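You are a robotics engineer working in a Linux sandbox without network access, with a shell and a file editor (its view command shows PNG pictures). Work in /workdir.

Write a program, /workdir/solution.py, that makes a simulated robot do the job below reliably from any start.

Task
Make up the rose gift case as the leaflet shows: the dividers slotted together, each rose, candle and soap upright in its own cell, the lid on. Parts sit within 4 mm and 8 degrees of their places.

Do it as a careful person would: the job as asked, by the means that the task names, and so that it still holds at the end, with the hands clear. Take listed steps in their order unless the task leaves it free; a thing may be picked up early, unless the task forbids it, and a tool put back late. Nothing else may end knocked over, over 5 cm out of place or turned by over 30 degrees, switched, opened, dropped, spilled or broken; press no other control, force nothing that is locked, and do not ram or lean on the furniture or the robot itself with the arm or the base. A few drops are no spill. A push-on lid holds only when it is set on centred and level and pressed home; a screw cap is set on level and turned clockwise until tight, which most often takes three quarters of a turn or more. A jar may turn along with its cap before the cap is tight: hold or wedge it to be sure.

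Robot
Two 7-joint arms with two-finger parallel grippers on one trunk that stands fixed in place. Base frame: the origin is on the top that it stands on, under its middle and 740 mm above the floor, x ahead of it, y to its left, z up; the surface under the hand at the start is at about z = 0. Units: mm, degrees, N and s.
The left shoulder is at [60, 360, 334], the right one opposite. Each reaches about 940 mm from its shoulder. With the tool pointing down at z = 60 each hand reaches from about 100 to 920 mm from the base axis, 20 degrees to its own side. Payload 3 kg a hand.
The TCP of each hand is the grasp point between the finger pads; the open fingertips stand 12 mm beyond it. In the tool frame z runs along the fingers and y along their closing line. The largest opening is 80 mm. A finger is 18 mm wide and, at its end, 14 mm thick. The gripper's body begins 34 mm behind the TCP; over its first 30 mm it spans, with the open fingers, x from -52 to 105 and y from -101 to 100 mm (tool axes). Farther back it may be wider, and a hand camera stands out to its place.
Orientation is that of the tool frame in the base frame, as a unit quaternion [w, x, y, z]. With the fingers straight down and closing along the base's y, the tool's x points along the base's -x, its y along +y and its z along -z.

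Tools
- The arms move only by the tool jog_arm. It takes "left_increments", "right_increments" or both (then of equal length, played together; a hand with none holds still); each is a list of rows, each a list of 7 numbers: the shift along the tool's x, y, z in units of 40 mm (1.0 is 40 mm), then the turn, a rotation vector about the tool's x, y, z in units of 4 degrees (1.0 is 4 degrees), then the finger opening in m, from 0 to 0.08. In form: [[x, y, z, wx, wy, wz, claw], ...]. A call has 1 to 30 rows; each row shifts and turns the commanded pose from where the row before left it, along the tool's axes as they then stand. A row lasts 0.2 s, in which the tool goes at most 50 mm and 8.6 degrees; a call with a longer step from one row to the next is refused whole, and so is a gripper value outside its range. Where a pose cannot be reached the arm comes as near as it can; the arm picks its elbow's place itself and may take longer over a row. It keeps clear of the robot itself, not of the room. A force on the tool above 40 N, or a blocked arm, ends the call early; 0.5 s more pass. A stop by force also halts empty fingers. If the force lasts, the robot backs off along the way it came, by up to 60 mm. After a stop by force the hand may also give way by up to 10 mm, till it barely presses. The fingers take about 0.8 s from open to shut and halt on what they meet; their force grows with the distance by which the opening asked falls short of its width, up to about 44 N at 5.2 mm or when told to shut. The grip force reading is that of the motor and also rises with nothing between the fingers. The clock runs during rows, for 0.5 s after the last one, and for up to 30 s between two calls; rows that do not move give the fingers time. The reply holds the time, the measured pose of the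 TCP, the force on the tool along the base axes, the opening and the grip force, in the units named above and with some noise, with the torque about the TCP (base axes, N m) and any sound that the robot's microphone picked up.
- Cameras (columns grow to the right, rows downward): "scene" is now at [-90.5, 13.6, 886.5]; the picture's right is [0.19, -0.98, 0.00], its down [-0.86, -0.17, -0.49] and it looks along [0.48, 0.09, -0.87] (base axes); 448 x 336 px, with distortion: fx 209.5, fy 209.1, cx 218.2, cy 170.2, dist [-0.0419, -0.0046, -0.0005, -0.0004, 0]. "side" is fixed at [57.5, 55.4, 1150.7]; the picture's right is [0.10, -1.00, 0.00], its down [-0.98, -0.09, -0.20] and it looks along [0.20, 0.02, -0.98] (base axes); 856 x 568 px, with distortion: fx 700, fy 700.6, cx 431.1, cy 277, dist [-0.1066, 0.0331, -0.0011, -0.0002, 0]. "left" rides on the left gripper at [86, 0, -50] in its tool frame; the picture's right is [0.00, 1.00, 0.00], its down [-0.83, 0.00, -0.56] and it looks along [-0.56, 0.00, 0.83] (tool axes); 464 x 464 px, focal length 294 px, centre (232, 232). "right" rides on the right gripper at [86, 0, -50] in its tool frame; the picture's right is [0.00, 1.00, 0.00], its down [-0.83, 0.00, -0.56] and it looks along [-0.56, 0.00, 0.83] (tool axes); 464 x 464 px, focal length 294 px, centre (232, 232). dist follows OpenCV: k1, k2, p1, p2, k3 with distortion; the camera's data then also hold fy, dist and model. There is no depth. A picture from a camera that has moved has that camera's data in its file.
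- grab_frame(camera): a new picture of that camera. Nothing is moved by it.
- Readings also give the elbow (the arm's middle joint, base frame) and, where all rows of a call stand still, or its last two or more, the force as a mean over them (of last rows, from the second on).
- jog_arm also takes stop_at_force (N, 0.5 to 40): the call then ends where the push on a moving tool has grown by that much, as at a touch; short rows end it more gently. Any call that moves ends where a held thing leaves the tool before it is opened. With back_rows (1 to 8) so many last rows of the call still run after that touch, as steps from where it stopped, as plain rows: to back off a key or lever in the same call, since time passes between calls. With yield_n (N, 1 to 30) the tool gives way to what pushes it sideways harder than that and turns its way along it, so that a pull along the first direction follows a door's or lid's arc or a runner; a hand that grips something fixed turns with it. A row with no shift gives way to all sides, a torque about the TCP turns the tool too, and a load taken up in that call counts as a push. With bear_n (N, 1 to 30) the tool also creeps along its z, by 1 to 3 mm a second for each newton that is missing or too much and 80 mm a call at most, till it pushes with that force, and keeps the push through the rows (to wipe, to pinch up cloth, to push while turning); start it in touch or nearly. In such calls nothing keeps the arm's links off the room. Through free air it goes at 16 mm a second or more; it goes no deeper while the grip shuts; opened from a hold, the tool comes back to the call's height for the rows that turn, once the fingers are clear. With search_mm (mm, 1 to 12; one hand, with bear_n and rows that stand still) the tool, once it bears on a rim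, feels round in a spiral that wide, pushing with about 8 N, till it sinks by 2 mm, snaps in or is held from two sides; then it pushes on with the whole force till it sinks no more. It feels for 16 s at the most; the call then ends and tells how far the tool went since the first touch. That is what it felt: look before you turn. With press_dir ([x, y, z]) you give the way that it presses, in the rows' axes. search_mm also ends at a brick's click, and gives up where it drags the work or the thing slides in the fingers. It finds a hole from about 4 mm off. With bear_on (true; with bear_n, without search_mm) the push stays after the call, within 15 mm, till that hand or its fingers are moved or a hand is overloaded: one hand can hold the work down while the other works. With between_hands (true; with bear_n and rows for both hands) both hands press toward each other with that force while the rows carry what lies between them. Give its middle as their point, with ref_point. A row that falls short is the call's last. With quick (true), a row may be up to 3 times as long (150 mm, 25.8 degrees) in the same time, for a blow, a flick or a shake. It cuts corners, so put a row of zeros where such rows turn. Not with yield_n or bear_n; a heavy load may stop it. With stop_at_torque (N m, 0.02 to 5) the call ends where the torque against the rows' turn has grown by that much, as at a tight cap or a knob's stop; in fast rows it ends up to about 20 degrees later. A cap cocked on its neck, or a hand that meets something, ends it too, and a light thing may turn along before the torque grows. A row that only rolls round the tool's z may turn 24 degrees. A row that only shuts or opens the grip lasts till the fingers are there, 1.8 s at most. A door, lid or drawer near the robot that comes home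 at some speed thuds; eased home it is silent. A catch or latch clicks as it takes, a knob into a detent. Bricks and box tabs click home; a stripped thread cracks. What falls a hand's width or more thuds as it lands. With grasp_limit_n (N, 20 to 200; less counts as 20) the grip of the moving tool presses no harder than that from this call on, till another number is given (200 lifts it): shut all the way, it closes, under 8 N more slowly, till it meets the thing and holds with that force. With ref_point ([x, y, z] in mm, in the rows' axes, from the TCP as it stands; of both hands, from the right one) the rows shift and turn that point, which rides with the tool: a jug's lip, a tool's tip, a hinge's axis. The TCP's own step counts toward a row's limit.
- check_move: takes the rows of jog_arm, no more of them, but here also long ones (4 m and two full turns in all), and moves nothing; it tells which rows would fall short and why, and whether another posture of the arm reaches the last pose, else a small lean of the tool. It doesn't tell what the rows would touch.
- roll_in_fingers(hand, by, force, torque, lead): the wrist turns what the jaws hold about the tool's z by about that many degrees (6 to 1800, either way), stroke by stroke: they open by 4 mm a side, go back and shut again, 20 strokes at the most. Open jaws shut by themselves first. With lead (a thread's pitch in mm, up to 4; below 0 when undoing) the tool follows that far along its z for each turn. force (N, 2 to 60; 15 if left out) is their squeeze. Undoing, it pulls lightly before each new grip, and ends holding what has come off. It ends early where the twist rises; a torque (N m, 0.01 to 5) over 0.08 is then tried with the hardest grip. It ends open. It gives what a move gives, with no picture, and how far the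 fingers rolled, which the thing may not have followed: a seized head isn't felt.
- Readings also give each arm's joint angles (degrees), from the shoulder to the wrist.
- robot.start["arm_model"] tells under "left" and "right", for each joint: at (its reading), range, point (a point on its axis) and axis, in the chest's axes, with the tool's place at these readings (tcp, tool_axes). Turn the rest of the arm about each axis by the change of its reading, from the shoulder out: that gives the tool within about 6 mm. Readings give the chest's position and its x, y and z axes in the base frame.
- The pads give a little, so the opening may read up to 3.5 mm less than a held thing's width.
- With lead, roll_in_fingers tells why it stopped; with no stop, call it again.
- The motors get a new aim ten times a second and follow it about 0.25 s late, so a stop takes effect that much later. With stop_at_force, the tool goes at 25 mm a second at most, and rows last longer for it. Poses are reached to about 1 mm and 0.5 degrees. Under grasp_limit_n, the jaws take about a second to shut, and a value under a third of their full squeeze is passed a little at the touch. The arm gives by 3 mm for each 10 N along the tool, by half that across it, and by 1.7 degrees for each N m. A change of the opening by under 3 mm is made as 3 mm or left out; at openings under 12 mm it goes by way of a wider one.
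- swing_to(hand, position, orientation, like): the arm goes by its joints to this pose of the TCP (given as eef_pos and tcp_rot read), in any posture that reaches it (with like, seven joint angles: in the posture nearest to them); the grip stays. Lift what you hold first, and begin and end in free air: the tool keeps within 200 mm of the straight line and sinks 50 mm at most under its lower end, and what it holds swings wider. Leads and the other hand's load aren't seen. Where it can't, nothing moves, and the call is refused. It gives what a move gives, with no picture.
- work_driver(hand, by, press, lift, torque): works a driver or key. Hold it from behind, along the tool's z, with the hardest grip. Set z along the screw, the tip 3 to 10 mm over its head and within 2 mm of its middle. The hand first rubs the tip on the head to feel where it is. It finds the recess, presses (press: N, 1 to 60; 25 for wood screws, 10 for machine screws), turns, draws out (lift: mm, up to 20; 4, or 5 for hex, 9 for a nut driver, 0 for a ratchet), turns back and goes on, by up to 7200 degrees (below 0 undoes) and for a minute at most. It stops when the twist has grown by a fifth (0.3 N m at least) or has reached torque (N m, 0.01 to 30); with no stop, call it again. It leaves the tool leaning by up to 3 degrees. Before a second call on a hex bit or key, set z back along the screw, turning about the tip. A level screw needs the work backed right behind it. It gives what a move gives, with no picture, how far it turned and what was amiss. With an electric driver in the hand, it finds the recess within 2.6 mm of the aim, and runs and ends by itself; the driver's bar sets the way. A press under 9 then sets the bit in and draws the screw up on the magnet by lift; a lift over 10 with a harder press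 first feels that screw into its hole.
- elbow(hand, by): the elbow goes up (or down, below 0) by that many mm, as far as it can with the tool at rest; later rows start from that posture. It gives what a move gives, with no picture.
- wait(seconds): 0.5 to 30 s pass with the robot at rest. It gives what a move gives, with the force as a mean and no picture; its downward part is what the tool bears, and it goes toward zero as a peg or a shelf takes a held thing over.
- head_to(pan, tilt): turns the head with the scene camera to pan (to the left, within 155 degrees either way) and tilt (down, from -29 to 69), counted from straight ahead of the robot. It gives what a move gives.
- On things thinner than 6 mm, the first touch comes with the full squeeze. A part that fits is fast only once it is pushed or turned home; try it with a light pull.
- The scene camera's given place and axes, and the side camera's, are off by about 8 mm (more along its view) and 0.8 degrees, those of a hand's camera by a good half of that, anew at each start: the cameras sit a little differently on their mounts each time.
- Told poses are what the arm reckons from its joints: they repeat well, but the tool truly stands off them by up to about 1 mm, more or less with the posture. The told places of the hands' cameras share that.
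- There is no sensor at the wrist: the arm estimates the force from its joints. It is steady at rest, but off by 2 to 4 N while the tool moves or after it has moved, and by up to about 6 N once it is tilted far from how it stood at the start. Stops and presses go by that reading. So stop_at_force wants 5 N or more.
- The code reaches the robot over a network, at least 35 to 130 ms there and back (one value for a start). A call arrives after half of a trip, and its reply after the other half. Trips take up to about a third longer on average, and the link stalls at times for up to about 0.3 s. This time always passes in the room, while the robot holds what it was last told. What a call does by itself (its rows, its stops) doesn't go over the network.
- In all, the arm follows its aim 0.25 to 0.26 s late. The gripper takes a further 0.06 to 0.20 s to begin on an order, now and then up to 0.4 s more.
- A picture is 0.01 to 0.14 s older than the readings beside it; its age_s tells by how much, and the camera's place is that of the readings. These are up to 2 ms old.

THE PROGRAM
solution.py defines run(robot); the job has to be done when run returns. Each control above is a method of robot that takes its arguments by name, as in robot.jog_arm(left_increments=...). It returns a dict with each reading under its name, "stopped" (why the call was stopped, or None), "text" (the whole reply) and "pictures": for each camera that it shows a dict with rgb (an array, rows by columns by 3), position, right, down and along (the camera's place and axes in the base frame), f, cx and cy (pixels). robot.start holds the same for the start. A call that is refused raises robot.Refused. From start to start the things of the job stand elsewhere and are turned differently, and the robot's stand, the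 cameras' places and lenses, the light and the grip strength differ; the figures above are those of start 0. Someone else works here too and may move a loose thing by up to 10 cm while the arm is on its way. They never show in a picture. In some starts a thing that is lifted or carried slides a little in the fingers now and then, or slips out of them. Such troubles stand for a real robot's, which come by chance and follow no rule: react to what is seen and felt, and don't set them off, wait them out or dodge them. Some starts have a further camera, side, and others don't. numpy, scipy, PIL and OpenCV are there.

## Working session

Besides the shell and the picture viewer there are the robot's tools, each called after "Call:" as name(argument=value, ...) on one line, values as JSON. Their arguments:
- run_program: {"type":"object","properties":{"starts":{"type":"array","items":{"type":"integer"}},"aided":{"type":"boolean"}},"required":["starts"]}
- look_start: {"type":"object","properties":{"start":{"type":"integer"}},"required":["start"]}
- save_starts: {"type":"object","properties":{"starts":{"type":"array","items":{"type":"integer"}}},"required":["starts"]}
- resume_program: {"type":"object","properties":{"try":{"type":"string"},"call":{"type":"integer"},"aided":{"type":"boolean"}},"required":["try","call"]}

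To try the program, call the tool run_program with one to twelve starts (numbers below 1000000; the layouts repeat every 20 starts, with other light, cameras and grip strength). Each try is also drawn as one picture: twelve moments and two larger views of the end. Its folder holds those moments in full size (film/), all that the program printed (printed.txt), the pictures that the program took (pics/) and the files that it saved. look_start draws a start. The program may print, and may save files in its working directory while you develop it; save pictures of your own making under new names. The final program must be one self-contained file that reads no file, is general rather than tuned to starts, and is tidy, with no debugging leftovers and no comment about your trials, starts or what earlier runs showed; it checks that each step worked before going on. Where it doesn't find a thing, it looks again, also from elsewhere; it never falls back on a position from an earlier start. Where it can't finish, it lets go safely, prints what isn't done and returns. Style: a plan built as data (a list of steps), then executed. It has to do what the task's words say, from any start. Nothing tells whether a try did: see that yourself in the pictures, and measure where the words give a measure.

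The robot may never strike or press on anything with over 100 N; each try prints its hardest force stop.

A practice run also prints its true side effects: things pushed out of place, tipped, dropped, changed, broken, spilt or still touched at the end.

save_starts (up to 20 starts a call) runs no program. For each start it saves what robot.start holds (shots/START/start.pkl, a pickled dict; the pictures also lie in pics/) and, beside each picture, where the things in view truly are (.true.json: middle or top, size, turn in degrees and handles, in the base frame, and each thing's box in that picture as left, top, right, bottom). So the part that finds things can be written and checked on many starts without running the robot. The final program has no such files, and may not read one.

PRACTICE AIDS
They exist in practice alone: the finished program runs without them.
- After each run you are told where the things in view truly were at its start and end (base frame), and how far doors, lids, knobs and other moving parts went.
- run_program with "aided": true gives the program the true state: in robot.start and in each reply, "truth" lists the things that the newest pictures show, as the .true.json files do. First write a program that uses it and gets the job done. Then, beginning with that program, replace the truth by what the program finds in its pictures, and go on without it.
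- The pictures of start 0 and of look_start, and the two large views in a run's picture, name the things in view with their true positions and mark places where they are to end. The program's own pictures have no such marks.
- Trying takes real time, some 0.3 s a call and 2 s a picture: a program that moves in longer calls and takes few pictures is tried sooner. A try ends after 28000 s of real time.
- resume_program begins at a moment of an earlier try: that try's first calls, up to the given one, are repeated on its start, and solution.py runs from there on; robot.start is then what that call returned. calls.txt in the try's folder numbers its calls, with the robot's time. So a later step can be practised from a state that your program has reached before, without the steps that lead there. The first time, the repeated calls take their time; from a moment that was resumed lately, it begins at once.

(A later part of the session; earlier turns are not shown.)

```bash
cd /workdir && cat src/a_geom.py src/c_parts.py
```

```text
"""Makes up the rose gift case with two arms, seeing through the cameras on their hands.

Lengths are in mm. Angles are in degrees unless a name or a comment says otherwise.
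A pose is a 4 x 4 matrix in the base frame.
"""
from contextlib import suppress
from copy import copy
from dataclasses import dataclass, replace
from itertools import permutations, product, repeat

import cv2
import numpy as np
from scipy.spatial import cKDTree
from scipy.spatial.transform import Rotation

UP = np.array([0.0, 0.0, 1.0])
CAMERA = np.array([86.0, 0.0, -50.0])  # in the tool's frame


class Trouble(Exception):
    """A step did not work out; it may be tried again after a new look."""


# ---------------------------------------------------------------- geometry

def turn(axis, degrees):
    """Rotation matrices about a coordinate axis (0, 1 or 2), for one angle or an array of them."""
    angle = np.radians(degrees)
    i, j = (axis + 1) % 3, (axis + 2) % 3
    rot = np.zeros(np.shape(angle) + (3, 3))
    rot[..., axis, axis] = 1
    rot[..., i, i] = rot[..., j, j] = np.cos(angle)
    rot[..., j, i] = np.sin(angle)
    rot[..., i, j] = -np.sin(angle)
    return rot


def pose(position=(0, 0, 0), rot=np.eye(3)):
    """A pose, or an array of poses from arrays of positions and rotations."""
    result = np.tile(np.eye(4), np.broadcast_shapes(np.shape(position)[:-1], np.shape(rot)[:-2]) + (1, 1))
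    result[..., :3, :3], result[..., :3, 3] = rot, position
    return result


def small_pose(six):
    """A pose from a shift and a rotation vector in degrees."""
    return pose(six[:3], cv2.Rodrigues(np.radians(np.asarray(six[3:6], float)))[0])


def about(point, change):
    """A change of pose, or an array of them, made about a point instead of the origin."""
    return pose(point) @ change @ pose(np.negative(point))


def inverse(frame):
    return pose(-frame[:3, :3].T @ frame[:3, 3], frame[:3, :3].T)


def carry(frame, points):
    """Points given in a frame, as seen from outside it."""
    return np.asarray(points, float) @ frame[:3, :3].T + frame[:3, 3]


def shifted(frame, by):
    return pose(frame[:3, 3] + by, frame[:3, :3])


def rotation_vector(rot):
    return Rotation.from_matrix(rot).as_rotvec(degrees=True)


def difference(a, b):
    """The distance and the angle between two poses."""
    return norm(a[:3, 3] - b[:3, 3]), norm(rotation_vector(a[:3, :3].T @ b[:3, :3]))


def between(a, b, share):
    rot = small_pose([0, 0, 0, *share * rotation_vector(a[:3, :3].T @ b[:3, :3])])[:3, :3]
    return pose(a[:3, 3] + share * (b[:3, 3] - a[:3, 3]), a[:3, :3] @ rot)


def norm(vectors):
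    return np.sqrt(np.sum(np.square(vectors), axis=-1))


def unit(vectors):
    return vectors / np.maximum(norm(vectors), 1e-9)[..., None]


def bearing(vector):
    return np.degrees(np.arctan2(vector[1], vector[0]))


def yaw_of(frame):
    return bearing(frame[:3, 0])


def tilt_of(frame):
    return np.degrees(np.arccos(np.clip(frame[2, 2], -1, 1)))


def wrap(degrees, period=360):
    return (degrees + period / 2) % period - period / 2


def pointing_down(yaw, pitch=0.0):
    """The tool pointing down, its camera facing `yaw`; a pitch above 0 raises the camera's side."""
    return turn(2, yaw) @ np.diag([-1.0, 1.0, -1.0]) @ turn(1, pitch)


def facing(eye, target, yaw):
    """The tool's pose with its camera at `eye`, turned toward `yaw`, and `target` in sight clear of the fingers."""
    sight = unit(np.subtract(target, eye))
    across = turn(2, yaw)[:, 1]
    across = unit(across - (across @ sight) * sight)
    rot = np.c_[np.cross(across, sight), across, sight] @ turn(1, 24)
    return pose(eye - rot @ CAMERA, rot)


def line_points(start, end, spacing):
    return np.linspace(start, end, int(np.ceil(norm(np.subtract(end, start)) / spacing)) + 1)


def corners(half, z=0.0):
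    """The corners of a level rectangle, counter-clockwise."""
    return np.array([(half[0] * i, half[1] * j, z) for i, j in ((1, -1), (1, 1), (-1, 1), (-1, -1))], float)


def ring_points(half, z, spacing):
    ends = corners(half, z)
    return np.vstack([line_points(ends[k - 1], ends[k], spacing)[1:] for k in range(4)])


def sheet_points(half, z, spacing):
    xs, ys = (line_points([-h], [h], spacing)[:, 0] for h in half)
    return np.array([(x, y, z) for x in xs for y in ys])


def as_balls(points, radius=0.0):
    points = np.atleast_2d(points)
    return np.c_[points, np.broadcast_to(radius, len(points))]


def box_gaps(boxes, points):
    """The distance of each point from the nearest of some boxes, given by their opposite corners."""
    excess = np.abs(points[..., None, :] - boxes.mean(1)) - (boxes[:, 1] - boxes[:, 0]) / 2
    return (norm(np.maximum(excess, 0)) + np.minimum(excess.max(-1), 0)).min(-1)


def boxes_around(points, size=60.0):
    """Boxes of at most about that size that together hold some points."""
    cells = np.unique((points - points.min(0)) // size, axis=0, return_inverse=True)[1].ravel()
    return np.array([(points[cells == k].min(0), points[cells == k].max(0)) for k in range(cells.max() + 1)])


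def box_corners(boxes):
    picks = np.array(list(product((0, 1), repeat=3)))
    return np.asarray(boxes)[:, picks, np.arange(3)].reshape(-1, 3)


# ---------------------------------------------------------------- the shape of the robot

LINKS = [(0, 0, 0), (0, 0, -90), (0, 316, 90), (82.5, 0, 90), (-82.5, 384, -90), (0, 0, 90), (88, 0, 90)]
WRIST_TO_TCP = 207.0
LINK_BALLS = [  # link (0 is the foot, seen from the shoulder), middle in that link, radius
    (0, 0, 0, -314, 72), (0, 0, 0, -260, 63), (0, 0, 0, -205, 57), (0, -75, 0, -285, 75),
    (1, 0, -75, 0, 58), (1, 0, -30, 0, 60), (1, 0, -35, -65, 60), (1, 0, -10, -120, 58), (1, 0, 0, -165, 56),
    (2, 0, 0, 30, 60), (2, 0, 0, 75, 58), (2, 0, -65, 35, 60), (2, 0, -120, 10, 58), (2, 0, -170, 0, 56),
    (3, 0, 0, -100, 57), (3, 25, 20, -55, 55), (3, 82, 62, 0, 53), (3, 82, 20, 0, 53),
    (4, 0, 0, 20, 53), (4, 0, 0, 62, 53), (4, -45, 45, 25, 55), (4, -82, 95, 0, 57),
    (5, 0, 0, -225, 56), (5, 0, 35, -180, 48), (5, 0, 70, -130, 38), (5, 0, 85, -75, 40),
    (5, 0, 82, 0, 50), (5, 0, 35, 0, 48),
    (6, 0, 0, 10, 48), (6, 45, 10, 0, 48), (6, 88, 38, 0, 46), (6, 88, -10, 0, 46),
    (7, 0, 0, 75, 46),
]
BALL_LINK = np.array([ball[0] for ball in LINK_BALLS])
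BALL_MIDDLE = np.array([ball[1:4] for ball in LINK_BALLS], float)
BALL_RADIUS = np.array([ball[4] for ball in LINK_BALLS], float)
HAND_BOXES = np.array([  # body, camera and back plate, by opposite corners in the tool frame
    ((-24, -98, -50), (24, 98, -34)), ((-30, -102, -60), (30, 102, -42)), ((-33, -103, -135), (33, 103, -60)),
    ((33, -20, -105), (115, 20, -52)), ((-52, -25, -90), (-33, 25, -46))], float)
FINGERTIP = 12.0
MAST = as_balls(line_points((0, 0, 0), (-90, 0, 900), 60), 70)
COLUMNS = np.vstack([as_balls(line_points((60, y, 70), (60, y, 330), 45), 98) for y in (-360, 360)])  # barred to hands


def finger_boxes(opening):
    half = opening / 2
    one = np.array([((-9, half, -8), (9, half + 14, FINGERTIP)), ((-11, half + 3, -20), (11, half + 19, -8)),
                    ((-11, half + 8, -34), (11, half + 26, -20))], float)
    return np.vstack([one, np.sort(one * [1, -1, 1], axis=1)])


class Chain:
    """The kinematics of one arm. A posture is its seven joint readings."""

    def __init__(self, model, chest):
        self.sign = np.sign(model['axis'][0][2])
        self.shoulder = np.add(chest, model['point'][0])
        self.low, self.high = np.array(model['range'], float).T

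    def frames(self, postures):
        """Axes and origins of the foot, the seven links and the tool."""
        s = self.sign
        angles = np.atleast_2d(postures) * [s, 1, s, -1, s, -1, s] + [0, 0, 0, 0, 0, 180, 180]
        rots = [np.tile(np.eye(3), (len(angles), 1, 1))]
        origins = [np.tile(self.shoulder, (len(angles), 1))]
        for (across, along, twist), angle in zip(LINKS, angles.T):
            origins.append(origins[-1] + rots[-1] @ (turn(0, twist) @ [across, 0, along]))
            rots.append(rots[-1] @ turn(0, twist) @ turn(2, angle))
        origins.append(origins[-1] + WRIST_TO_TCP * rots[-1][:, :, 2])
        return np.stack(rots + rots[-1:], 1), np.stack(origins, 1)

    def tool(self, posture):
        rots, origins = self.frames(posture)
        return pose(origins[0, -1], rots[0, -1])

    def balls(self, rots, origins):
        return origins[:, BALL_LINK] + np.einsum('nbij,bj->nbi', rots[:, BALL_LINK], BALL_MIDDLE)

    def room_in_joints(self, postures):
        return np.minimum(postures - self.low, self.high - postures).min(-1)

    def postures(self, tool, step=5.0):
        """All postures that reach a pose, with the last joint taken in steps."""
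        s = self.sign
        last = np.arange(self.low[6] + 3, self.high[6] - 2, step)
        rot6 = tool[:3, :3] @ turn(2, -s * last - 180) @ turn(0, -90)
        wrist = tool[:3, 3] - WRIST_TO_TCP * tool[:3, 2] - LINKS[6][0] * rot6[:, :, 0]
        back6 = np.einsum('nji,nj->ni', rot6, self.shoulder - wrist)
        bend, upper, fore = LINKS[3][0], LINKS[2][1], LINKS[4][1]
        a, b = np.hypot(bend, upper), np.hypot(bend, fore)
        cosine = (a * a + b * b - norm(back6) ** 2) / (2 * a * b)
        q4 = np.degrees(np.arccos(np.clip(cosine, -1, 1)) - np.pi
                        - np.arctan2(bend, upper) - np.arctan2(bend, fore))
        back4 = turn(2, -q4) @ np.array([-bend, -upper, 0]) - [-bend, fore, 0]
        sine = back6[:, 2] / back4[:, 0]
        valid = (np.abs(cosine) < 1) & (np.abs(sine) < 1)
        first = np.degrees(np.arcsin(np.clip(sine, -1, 1)))
        found = []
        for q5, side in product((first, 180 - first), (1, -1)):
            q6 = np.degrees(np.arctan2(back4[:, 1], back4[:, 0] * np.cos(np.radians(q5)))
                            - np.arctan2(back6[:, 1], back6[:, 0]))
            forearm = turn(0, 90) @ turn(2, q4) @ turn(0, -90) @ turn(2, q5) @ turn(0, 90) @ turn(2, q6)
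            rot3 = rot6 @ forearm.transpose(0, 2, 1)
            q1 = np.degrees(np.arctan2(side * rot3[:, 1, 2], side * rot3[:, 0, 2]))
            q2 = np.degrees(side * np.arccos(np.clip(rot3[:, 2, 2], -1, 1)))
            q3 = np.degrees(np.arctan2(side * rot3[:, 2, 1], -side * rot3[:, 2, 0]))
            found.append(np.stack([s * q1, q2, s * q3, -q4, s * wrap(q5), wrap(110 - q6) + 70, last], 1)[valid])
        found = np.vstack(found)
        return found[self.room_in_joints(found) > 2]

    def follow(self, posture, tools):
        """The postures along a list of nearby poses, each by the least change; None if one is out of reach."""
        signs = np.array([self.sign, 1, self.sign, -1, self.sign, -1, self.sign])
        posture, result = np.array(posture, float), []
        for tool in tools:
            for _ in range(8):
                rots, origins = (each[0] for each in self.frames(posture))
                error = np.r_[(tool[:3, 3] - origins[-1]) / 300,
                              cv2.Rodrigues(tool[:3, :3] @ rots[-1].T)[0].ravel()]
                if norm(error) < 2e-3:
                    break
                axes = rots[1:8, :, 2] * signs[:, None]
                jacobian = np.c_[np.cross(axes, origins[-1] - origins[1:8]) / 300, axes].T
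                room = np.minimum(posture - self.low, self.high - posture)
                weighted = jacobian * np.clip(room / 15, 0.02, 1)
                change = weighted.T @ np.linalg.solve(weighted @ jacobian.T + 1e-4 * np.eye(6), error)
                posture = np.clip(posture + np.degrees(change), self.low + 1, self.high - 1)
            else:
                return None
            result.append(posture)
        return np.array(result)


# ---------------------------------------------------------------- the parts
# Each part's frame stands in the middle of its foot, with x along its length.

MAT_TOP = 8.0
CASE_INSIDE, CASE_RIM, CASE_FOOT = (90.0, 81.0), (97.2, 88.2), (104.0, 95.0)
CASE_TOP, CASE_FLOOR = 31.0, 5.5
CELL = np.array([61.0, 55.0])
DIVIDERS = {'long divider': 93.0, 'short divider': 84.0}  # half lengths
DIVIDER_HEIGHT, DIVIDER_THICKNESS = 26.0, 3.0
DIVIDER_END = np.array([(-1.3, 0), (0, 3), (0, 23), (-1.3, 26)])  # the corners of an end, along and up
HOLDER_PLACE = 55.0  # a loose divider stands in two blocks, this far from its middle
LID_SIDES, LID_FRAME, LID_TOP = (103.0, 94.0), (101.7, 92.7), 57.0
KNOB_RADIUS, KNOB_TOP = 11.0, 80.0
LEAFLET_HALF, LEAFLET_TOP, LEAFLET_LEAN = 210.0, 265.0, 0.55
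ROSE = [(0, 13.3), (11, 15.5), (22, 18.5), (30, 19.6), (36, 19.2), (40.5, 17.4), (43, 14)]
ROSE_SHOULDER = 33.0
PROFILES = {  # heights and radii of the round parts
    'red rose': np.array(ROSE), 'white rose': np.array(ROSE), 'candle': np.array([(0, 18.2), (38.5, 19.3)]),
    'soap': np.array([(0, 17.9), (2.4, 20.1), (31.7, 20.7), (36.4, 17.6)])}
WAIST = 20.0  # about half the height of each of them


def ground_near(z):
    """The height of a mat or of the table, whichever a foot that is seen at some height stands on."""
    return MAT_TOP if z > 4.5 else 0.0


def circle_points(radius, z, count):
    return carry(pose(z * UP), turn(2, np.arange(count) * 360 / count)[:, :, 0] * radius)


def middle_of(kind):
    return UP * (WAIST if kind in PROFILES else DIVIDER_HEIGHT / 2 if kind in DIVIDERS else 0)


def surface_points(kind):
    """Points that cover a part closely enough for no finger to fit between them."""
    if kind in PROFILES:
        heights, radii = PROFILES[kind].T
        rings = [circle_points(np.interp(z, heights, radii), z, 14) for z in np.linspace(0, heights[-1], 6)]
        return np.vstack(rings + [circle_points(7, z, 4) for z in heights[[0, -1]]])
    if kind in DIVIDERS:
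        return np.vstack([ring_points((DIVIDERS[kind], DIVIDER_THICKNESS / 2), z, 7)
                          for z in np.linspace(0, DIVIDER_HEIGHT, 3)])
    if kind == 'holder':
        return np.vstack([sheet_points((12, 7), 9, 5) + (x, 0, 0) for x in (-HOLDER_PLACE, HOLDER_PLACE)])
    if kind == 'case':
        return np.vstack([ring_points(CASE_INSIDE, CASE_TOP, 7), ring_points(CASE_RIM, CASE_TOP, 7),
                          ring_points(CASE_FOOT, 14, 7), sheet_points(CASE_INSIDE, CASE_FLOOR, 12)])
    if kind == 'lid':
        return np.vstack([sheet_points(LID_SIDES, LID_TOP, 11), circle_points(KNOB_RADIUS, KNOB_TOP, 8)]
                         + [ring_points(LID_SIDES, z, 11) for z in np.linspace(0, LID_TOP, 6)])
    return np.vstack([line_points((z * LEAFLET_LEAN, -LEAFLET_HALF, z), (z * LEAFLET_LEAN, LEAFLET_HALF, z), 13)
                      for z in np.linspace(0, LEAFLET_TOP, 24)])


@dataclass(eq=False)
class Thing:
    kind: str
    frame: np.ndarray
    step: object = None  # the step for which it was set in the case
    fallen: bool = False  # whether it is where it has to be cleared away from

    def middle(self):
        return carry(self.frame, middle_of(self.kind))

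    def points(self):
        return carry(self.frame, surface_points(self.kind))

    def solids(self):
        """Convex pieces, each given by points, that cover the thing."""
        if self.kind != 'case':
            return [self.points()]
        rings = [corners(CASE_INSIDE, CASE_FLOOR), corners(CASE_INSIDE, CASE_TOP), corners(CASE_RIM, CASE_TOP),
                 corners(CASE_FOOT, 14), corners(CASE_FOOT, 0)]
        return [carry(self.frame, np.vstack([ring[[k - 1, k]] for ring in rings])) for k in range(4)]
```

```bash
cd /workdir && sed -n 1,330p src/d_vision.py
```

```text
# ---------------------------------------------------------------- pictures

TINTS = {  # 100 log(red / green) and 100 log(blue / green), which shade does not change
    'wood': (17, -27), 'mat': (21, -16), 'wax': (4, -14), 'white': (0, -2), 'slate': (-3, 10),
    'purple': (23, 43), 'red': (70, 10), 'green': (-30, -45), 'gold': (25, -60)}
BODY_TINTS = {'red rose': ('red',), 'white rose': ('white', 'wax'), 'candle': ('wax', 'white'), 'soap': ('purple',),
              **dict.fromkeys(DIVIDERS, ('wood',))}
FOOT_TINTS = {'red rose': ('green',), 'white rose': ('green',), 'candle': ('gold',), 'soap': (),
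              **dict.fromkeys(DIVIDERS, ())}
TINTS_OF = {kind: BODY_TINTS[kind] + FOOT_TINTS[kind] for kind in BODY_TINTS}


def blurred(picture):
    return cv2.GaussianBlur(picture['rgb'].astype(np.float32), (0, 0), 0.7)


def tint_of(rgb):
    return 100 * np.log((rgb[..., ::2] + 4) / (rgb[..., 1:2] + 4))


def sample(image, pixels):
    """The values of an image at some pixels, 0 outside it."""
    grid = np.ascontiguousarray(pixels, np.float32)
    grid = grid.reshape(len(grid), -1, 2)
    return cv2.remap(image, grid, None, cv2.INTER_LINEAR).reshape(pixels.shape[:-1] + image.shape[2:])


def edge_field(image, faint=0.04):
    """For each pixel, twice the angle of the slope there, as a complex number whose size is near 1 at a clear edge."""
    down, across = np.gradient(image, axis=(0, 1))
    slopes = (across + 1j * down) ** 2
    return slopes.sum(2) / (np.abs(slopes).sum(2) + faint ** 2)


class View:
    """A picture from the camera on a hand."""

    def __init__(self, picture, arm):
        self.arm, self.tool, self.width = arm, arm.tool, arm.width
        self.told = pose(picture['position'], np.array([picture[axis] for axis in ('right', 'down', 'along')]).T)
        self.focal, self.centre = picture['f'], np.array([picture['cx'], picture['cy']]) - 0.5
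        self.rgb = blurred(picture)
        self.blue = self.rgb[..., 2].copy()
        self.gold = 30 * (np.sqrt(self.rgb[..., 1] + 4) - np.sqrt(self.blue + 4))
        self.tint = tint_of(self.rgb)
        self.refresh()

    def refresh(self):
        """Applies what is known of the camera's true place and colour cast."""
        self.camera = self.told @ small_pose(self.arm.lens)
        self.eye = self.camera[:3, 3]
        gaps = norm(self.tint[..., None, :] - np.float32(self.arm.cast + np.array(list(TINTS.values()))))
        self.labels = gaps.argmin(-1).astype(np.uint8)
        fingers = self.covered([carry(self.tool, box_corners([box])) for box in finger_boxes(self.width)], 8)
        self.free = 1 - fingers

    def align(self, seen, true):
        """Shifts the camera so that what it shows at one pose comes to lie at another."""
        self.camera = true @ inverse(seen) @ self.camera
        self.eye = self.camera[:3, 3]

    def pixels(self, points):
        """Pixels of points that are given in the camera's frame."""
        return self.centre + self.focal * points[..., :2] / np.maximum(points[..., 2:], 1.0)

    def project(self, points):
        return self.pixels(carry(inverse(self.camera), points))

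    def covered(self, solids, margin):
        """The pixels that some convex solids, given by their points, cover."""
        mask = np.zeros(self.blue.shape, np.uint8)
        for solid in solids:
            hull = cv2.convexHull(self.project(solid).clip(-4000, 4000).astype(np.int32))
            cv2.fillConvexPoly(mask, hull, 1)
            cv2.polylines(mask, [hull], True, 1, 2 * margin + 1)
        return mask.astype(np.float32)

    def clear_of(self, solids):
        """The pixels that show neither the fingers nor some solids."""
        return self.free * (1 - self.covered(solids, 2))

    def mask(self, *tints):
        return np.float32([name in tints for name in TINTS])[self.labels]

    def shows(self, points):
        points = np.atleast_2d(points)
        return (sample(self.free, self.project(points)) > 0.99) & self.overlooks(points)

    def overlooks(self, points):
        """Whether some points are near enough, or seen steeply enough, to tell what stands there."""
        sights = self.eye - points
        return norm(sights[..., :2]) < np.maximum(1.15 * sights[..., 2], 250)


def colour_cast(views):
    """How far a camera shifts the tints, judged by the table top."""
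    tints, cast = np.vstack([view.tint[::4, ::4].reshape(-1, 2) for view in views]), np.zeros(2)
    for _ in range(6):
        offsets = np.vstack([tints - TINTS['wood'], tints - TINTS['mat']])
        cast = np.median(offsets[norm(offsets - cast) < 6], axis=0)
    return cast


class Chart:
    """A grid over the table, onto which pictures are laid."""

    def __init__(self, step, low=(90.0, -800.0), high=(720.0, 800.0)):
        self.step = step
        self.places = np.stack(np.meshgrid(*(np.arange(a, b, step) for a, b in zip(low, high)), indexing='ij'), -1)

    def lay(self, views, image_of, z, hidden=()):
        """The mean of some images over a level plane, and where any of them shows it past some solids."""
        points = np.dstack([self.places, np.full(self.places.shape[:2], z)])
        total, count = np.zeros((2,) + points.shape[:2], np.float32)
        for view in views:
            pixels = view.project(points)
            weight = sample(view.clear_of(hidden), pixels) * view.overlooks(points)
            total += weight * sample(image_of(view), pixels)
            count += weight
        return total / np.maximum(count, 1e-3), np.minimum(count, 1)

    def mean_over(self, layer, points):
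        """For each place, the mean of a layer over some points laid out around that place."""
        cells = np.round(points[:, :2] / self.step).astype(int)
        reach = np.abs(cells).max(0)
        kernel = np.zeros(2 * reach + 1, np.float32)
        np.add.at(kernel, tuple((cells + reach).T), 1 / len(points))
        return cv2.filter2D(layer, -1, kernel, borderType=cv2.BORDER_CONSTANT)

    def best_places(self, rate, yaws, count=1, apart=25.0):
        """The level frames that rate highest, with their ratings; `rate` gives a layer for each rotation."""
        ratings = np.array([rate(turn(2, yaw)) for yaw in yaws])
        best, found = ratings.max(0), []
        for _ in range(count):
            cell = np.unravel_index(best.argmax(), best.shape)
            found.append((best[cell], pose([*self.places[cell], 0], turn(2, yaws[ratings[:, *cell].argmax()]))))
            best[norm(self.places - self.places[cell]) < apart] = -np.inf
        return found


# ---------------------------------------------------------------- fitting parts with straight edges

ROUNDED = -1.0


def make_marks(points, along, outward, style=0.0):
    """Points on an edge of a part, each with the edge's direction and the way to its darker side.

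    With a width as `style` they lie on a bright line instead; a ROUNDED edge is sharp only as a skyline."""
    points = np.atleast_2d(points)
    return np.c_[points, np.tile([*along, *outward, style], (len(points), 1))]


def rectangle_marks(half, z, sign=1, style=0.0):
    ends = corners(half, z)
    return np.vstack([make_marks(line_points(a, b, 4)[2:-2], unit(b - a), sign * np.cross(unit(b - a), UP), style)
                      for a, b in zip(np.roll(ends, 1, axis=0), ends)])


def match_marks(view, image, free, seen, marks, reach):
    """Searches an image across each mark; `seen` is the part's pose in the camera's frame.

    Returns which marks are in sight, which of them were found, where, and their normals."""
    points, along, outward, style = np.split(marks, [3, 6, 9], axis=1)
    local = carry(seen, points)
    pixels = view.pixels(local)
    normals = unit(view.pixels(carry(seen, points + 0.5 * along)) - pixels)[:, ::-1] * [1, -1]
    normals[np.sum((view.pixels(carry(seen, points + 0.5 * outward)) - pixels) * normals, 1) < 0] *= -1
    offsets = np.arange(-reach, reach + 0.1, 0.25)

    def profile(shift):
        return sample(image, pixels[:, None] + (offsets + shift)[..., None] * normals[:, None])

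    half = np.maximum(style * view.focal / np.maximum(local[:, 2:], 30) / 2, 1.0)
    crest = (profile(1 - half) + profile(half - 1) - profile(-1 - half) - profile(half + 1)) / 2
    strength = np.where(style > 0, crest, profile(-1.0) - profile(1.0))
    best = strength.argmax(1)
    middle = np.clip(best, 1, len(offsets) - 2)
    before, peak, after = (strength[np.arange(len(best)), middle + k] for k in (-1, 0, 1))
    shifts = offsets[middle] + 0.125 * (before - after) / np.minimum(before - 2 * peak + after, -1e-6)
    shown = (local[:, 2] > 20) & (sample(free, pixels + np.array([-4, 4])[:, None, None] * normals).min(0) > 0.99)
    shown &= (style[:, 0] != ROUNDED) | (np.sum(outward @ seen[:3, :3].T * unit(local), 1) > 0.25)
    return shown, shown & (best == middle) & (peak > 6), pixels + shifts[:, None] * normals, normals


@dataclass
class Fit:
    values: np.ndarray
    shown: np.ndarray  # for each view and mark, whether the mark is in sight
    met: np.ndarray  # and whether it lies on an edge

    def shares(self):
        return self.met.sum(1) / np.maximum(self.shown.sum(1), 1)


def fit_marks(views, channel, marks, seen, spread, reaches, hidden=()):
    """Fits some values, which start at 0 and may be off by `spread`, so that marks lie on the edges seen.

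    `seen(values, view)` is the part's pose in that view's camera frame."""
    values, spread = np.zeros(len(spread)), np.array(spread, float)
    frees = [view.clear_of(hidden) for view in views]

    def errors(x):
        return [np.sum((view.pixels(carry(seen(x, view), marks[:, :3])) - pixels) * normals, 1)
                for view, (_, _, pixels, normals) in zip(views, matches)]

    for reach in reaches:
        matches = [match_marks(view, getattr(view, channel), free, seen(values, view), marks, reach)
                   for view, free in zip(views, frees)]
        used = np.concatenate([match[1] for match in matches])
        for _ in range(4):
            error = np.concatenate(errors(values))
            slopes = np.array([np.concatenate(errors(values + 0.01 * axis)) - error
                               for axis in np.eye(len(values))]) / 0.01
            weighted = slopes * used / (1 + (error / (0.25 * reach + 0.2)) ** 2)
            values = values - np.linalg.solve(weighted @ slopes.T + np.diag(spread ** -2.0),
                                              weighted @ error + values * spread ** -2.0)
    return Fit(values, np.array([match[0] for match in matches]),
               np.array([match[1] for match in matches]) & (np.abs(errors(values)) < 1.5))


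def level_change(values):
    """A pose from a shift in x and y and a turn about z."""
    return pose([values[0], values[1], 0], turn(2, values[2]))


CASE_MARKS = np.vstack([rectangle_marks(np.add(CASE_RIM, 0.3), CASE_TOP, style=ROUNDED),
                        rectangle_marks(np.subtract(CASE_INSIDE, 0.3), CASE_TOP, -1)])
LID_MARKS = np.vstack([rectangle_marks(LID_FRAME, z, style=2.5) for z in (3.2, LID_TOP - 1.8)])


def spot_case(views):
    """Where the case about is, by its white rim."""
    chart = Chart(3.0)
    blue, _ = chart.lay(views, lambda view: view.blue / (cv2.blur(view.blue, (41, 41)) + 10), CASE_TOP)
    inside, rim, outside = (ring_points(np.add(CASE_INSIDE, grown), 0, 2) for grown in (-9, 3.5, 13))

    def rate(rot):
        return 3 * chart.mean_over(blue, rim @ rot.T) - chart.mean_over(blue, np.vstack([inside, outside, outside])
                                                                         @ rot.T) * 3

    return chart.best_places(rate, np.arange(0, 180, 3))[0][1]


def both_ways(frame):
    """A frame and the same turned by a quarter, as a rough look may mistake a box's length for its width."""
    return [frame, frame @ pose(rot=turn(2, 90))]


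def fit_level(views, marks, frame, spread, reaches, hidden=()):
    """Shifts and turns a part in its own plane until its marks lie on the edges seen."""
    fit = fit_marks(views, 'blue', marks, lambda x, view: inverse(view.camera) @ frame @ level_change(x),
                    spread, reaches, hidden)
    return frame @ level_change(fit.values), fit


def fit_free(views, channel, marks, frame, spread, reaches, hidden=()):
    """As `fit_level`, but in all six ways that a part can move."""
    fit = fit_marks(views, channel, marks, lambda x, view: inverse(view.camera) @ frame @ small_pose(x),
                    spread, reaches, hidden)
    return frame @ small_pose(fit.values), fit


def best_fit(results):
    """Of some results that each end in a fit, the one with the most marks met."""
    return max(results, key=lambda result: result[-1].met.sum())


def refit_case(view, frame, hidden):
    """Where one close picture shows the case, or None if that is not within a few mm of a frame."""
    found, fit = fit_free([view], 'blue', CASE_MARKS, frame, [20, 20, 0.3, 0.1, 0.1, 10], (8, 4, 3, 3), hidden)
    along = np.abs(CASE_MARKS[:, 3]) > 0.5
    share = min(fit.met[0, sides].sum() / (fit.shown[0, sides].sum() + 8) for sides in (along, ~along))
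    LOG('case', fit.values, share)
    return found if share > 0.5 and difference(found, frame)[0] < 6 else None


def fit_lens(views, guess):
    """The case's frame and the error of the camera's mounting, fitted together from a guess of that error; or None."""
    def seen(x, view):
        return inverse(view.told @ small_pose(guess + x[3:])) @ frame @ level_change(x)

    for each in views:
        each.camera = each.told @ small_pose(guess)
    for frame in both_ways(spot_case(views[:2])):
        fit = fit_marks(views, 'blue', CASE_MARKS, seen, [20, 20, 10, 6, 6, 10, 1, 1, 1], (14, 10, 7, 5, 3, 2, 2))
        if fit.shares().min() > 0.8:
            return frame @ level_change(fit.values), guess + fit.values[3:]
    return None


def pad_marks(opening):
    """The marks on the edges of the finger pads that the camera sees, in the tool's frame."""
    edge, marks = opening / 2 + 9.4, []
    for side in (1, -1):
        marks += [make_marks(line_points((9, side * edge, -3), (9, side * edge, 8), 0.6), UP, (0, -side, 0)),
                  make_marks(line_points((9, side * (edge - 7), 10.1), (9, side * (edge - 1.5), 10.1), 0.3),
                             (0, 1, 0), -UP)]
    return np.vstack(marks)


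def refine_lens(views):
    """The error of the camera's mounting, with what the case tells little of taken from where the fingers show."""
    view = copy(views[0])
    view.gray, view.free = np.mean([each.rgb.mean(2) for each in views], 0), np.ones_like(view.free)

    def change(x):
        return about(view.tool[:3, 3], pose(x[:3], turn(2, x[3])))

    fit = fit_marks([view], 'gray', pad_marks(view.width), lambda x, _: inverse(view.camera) @ change(x) @ view.tool,
                    [3, 3, 3, 2], (10, 6, 3, 2))
    lens = inverse(view.told) @ inverse(change(fit.values)) @ view.camera
    LOG('pads', fit.values, fit.shares())
    return np.r_[lens[:3, 3], rotation_vector(lens[:3, :3])] if fit.shares()[0] > 0.8 else view.arm.lens


def spot_leaflet(views):
    """Where the leaflet's foot is, by its edge against the table."""
    chart = Chart(4.0, high=(760.0, 800.0))
    paper, seen = chart.lay(views, lambda view: view.mask('white', 'wax', 'slate'), 0)
    paper = (paper - 0.5) * seen
    sheet = sheet_points((12, LEAFLET_HALF - 4), 0, 4)
    beside = np.vstack([sheet_points((12, 10), 0, 4) + (16, side * (LEAFLET_HALF + 22), 0) for side in (1, -1)])

    def rate(rot):
        return (chart.mean_over(paper, (sheet + (14, 0, 0)) @ rot.T) - 0.2 * chart.mean_over(paper, beside @ rot.T)
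                - chart.mean_over(paper, (sheet * (0.5, 1, 1) - (8, 0, 0)) @ rot.T))
```

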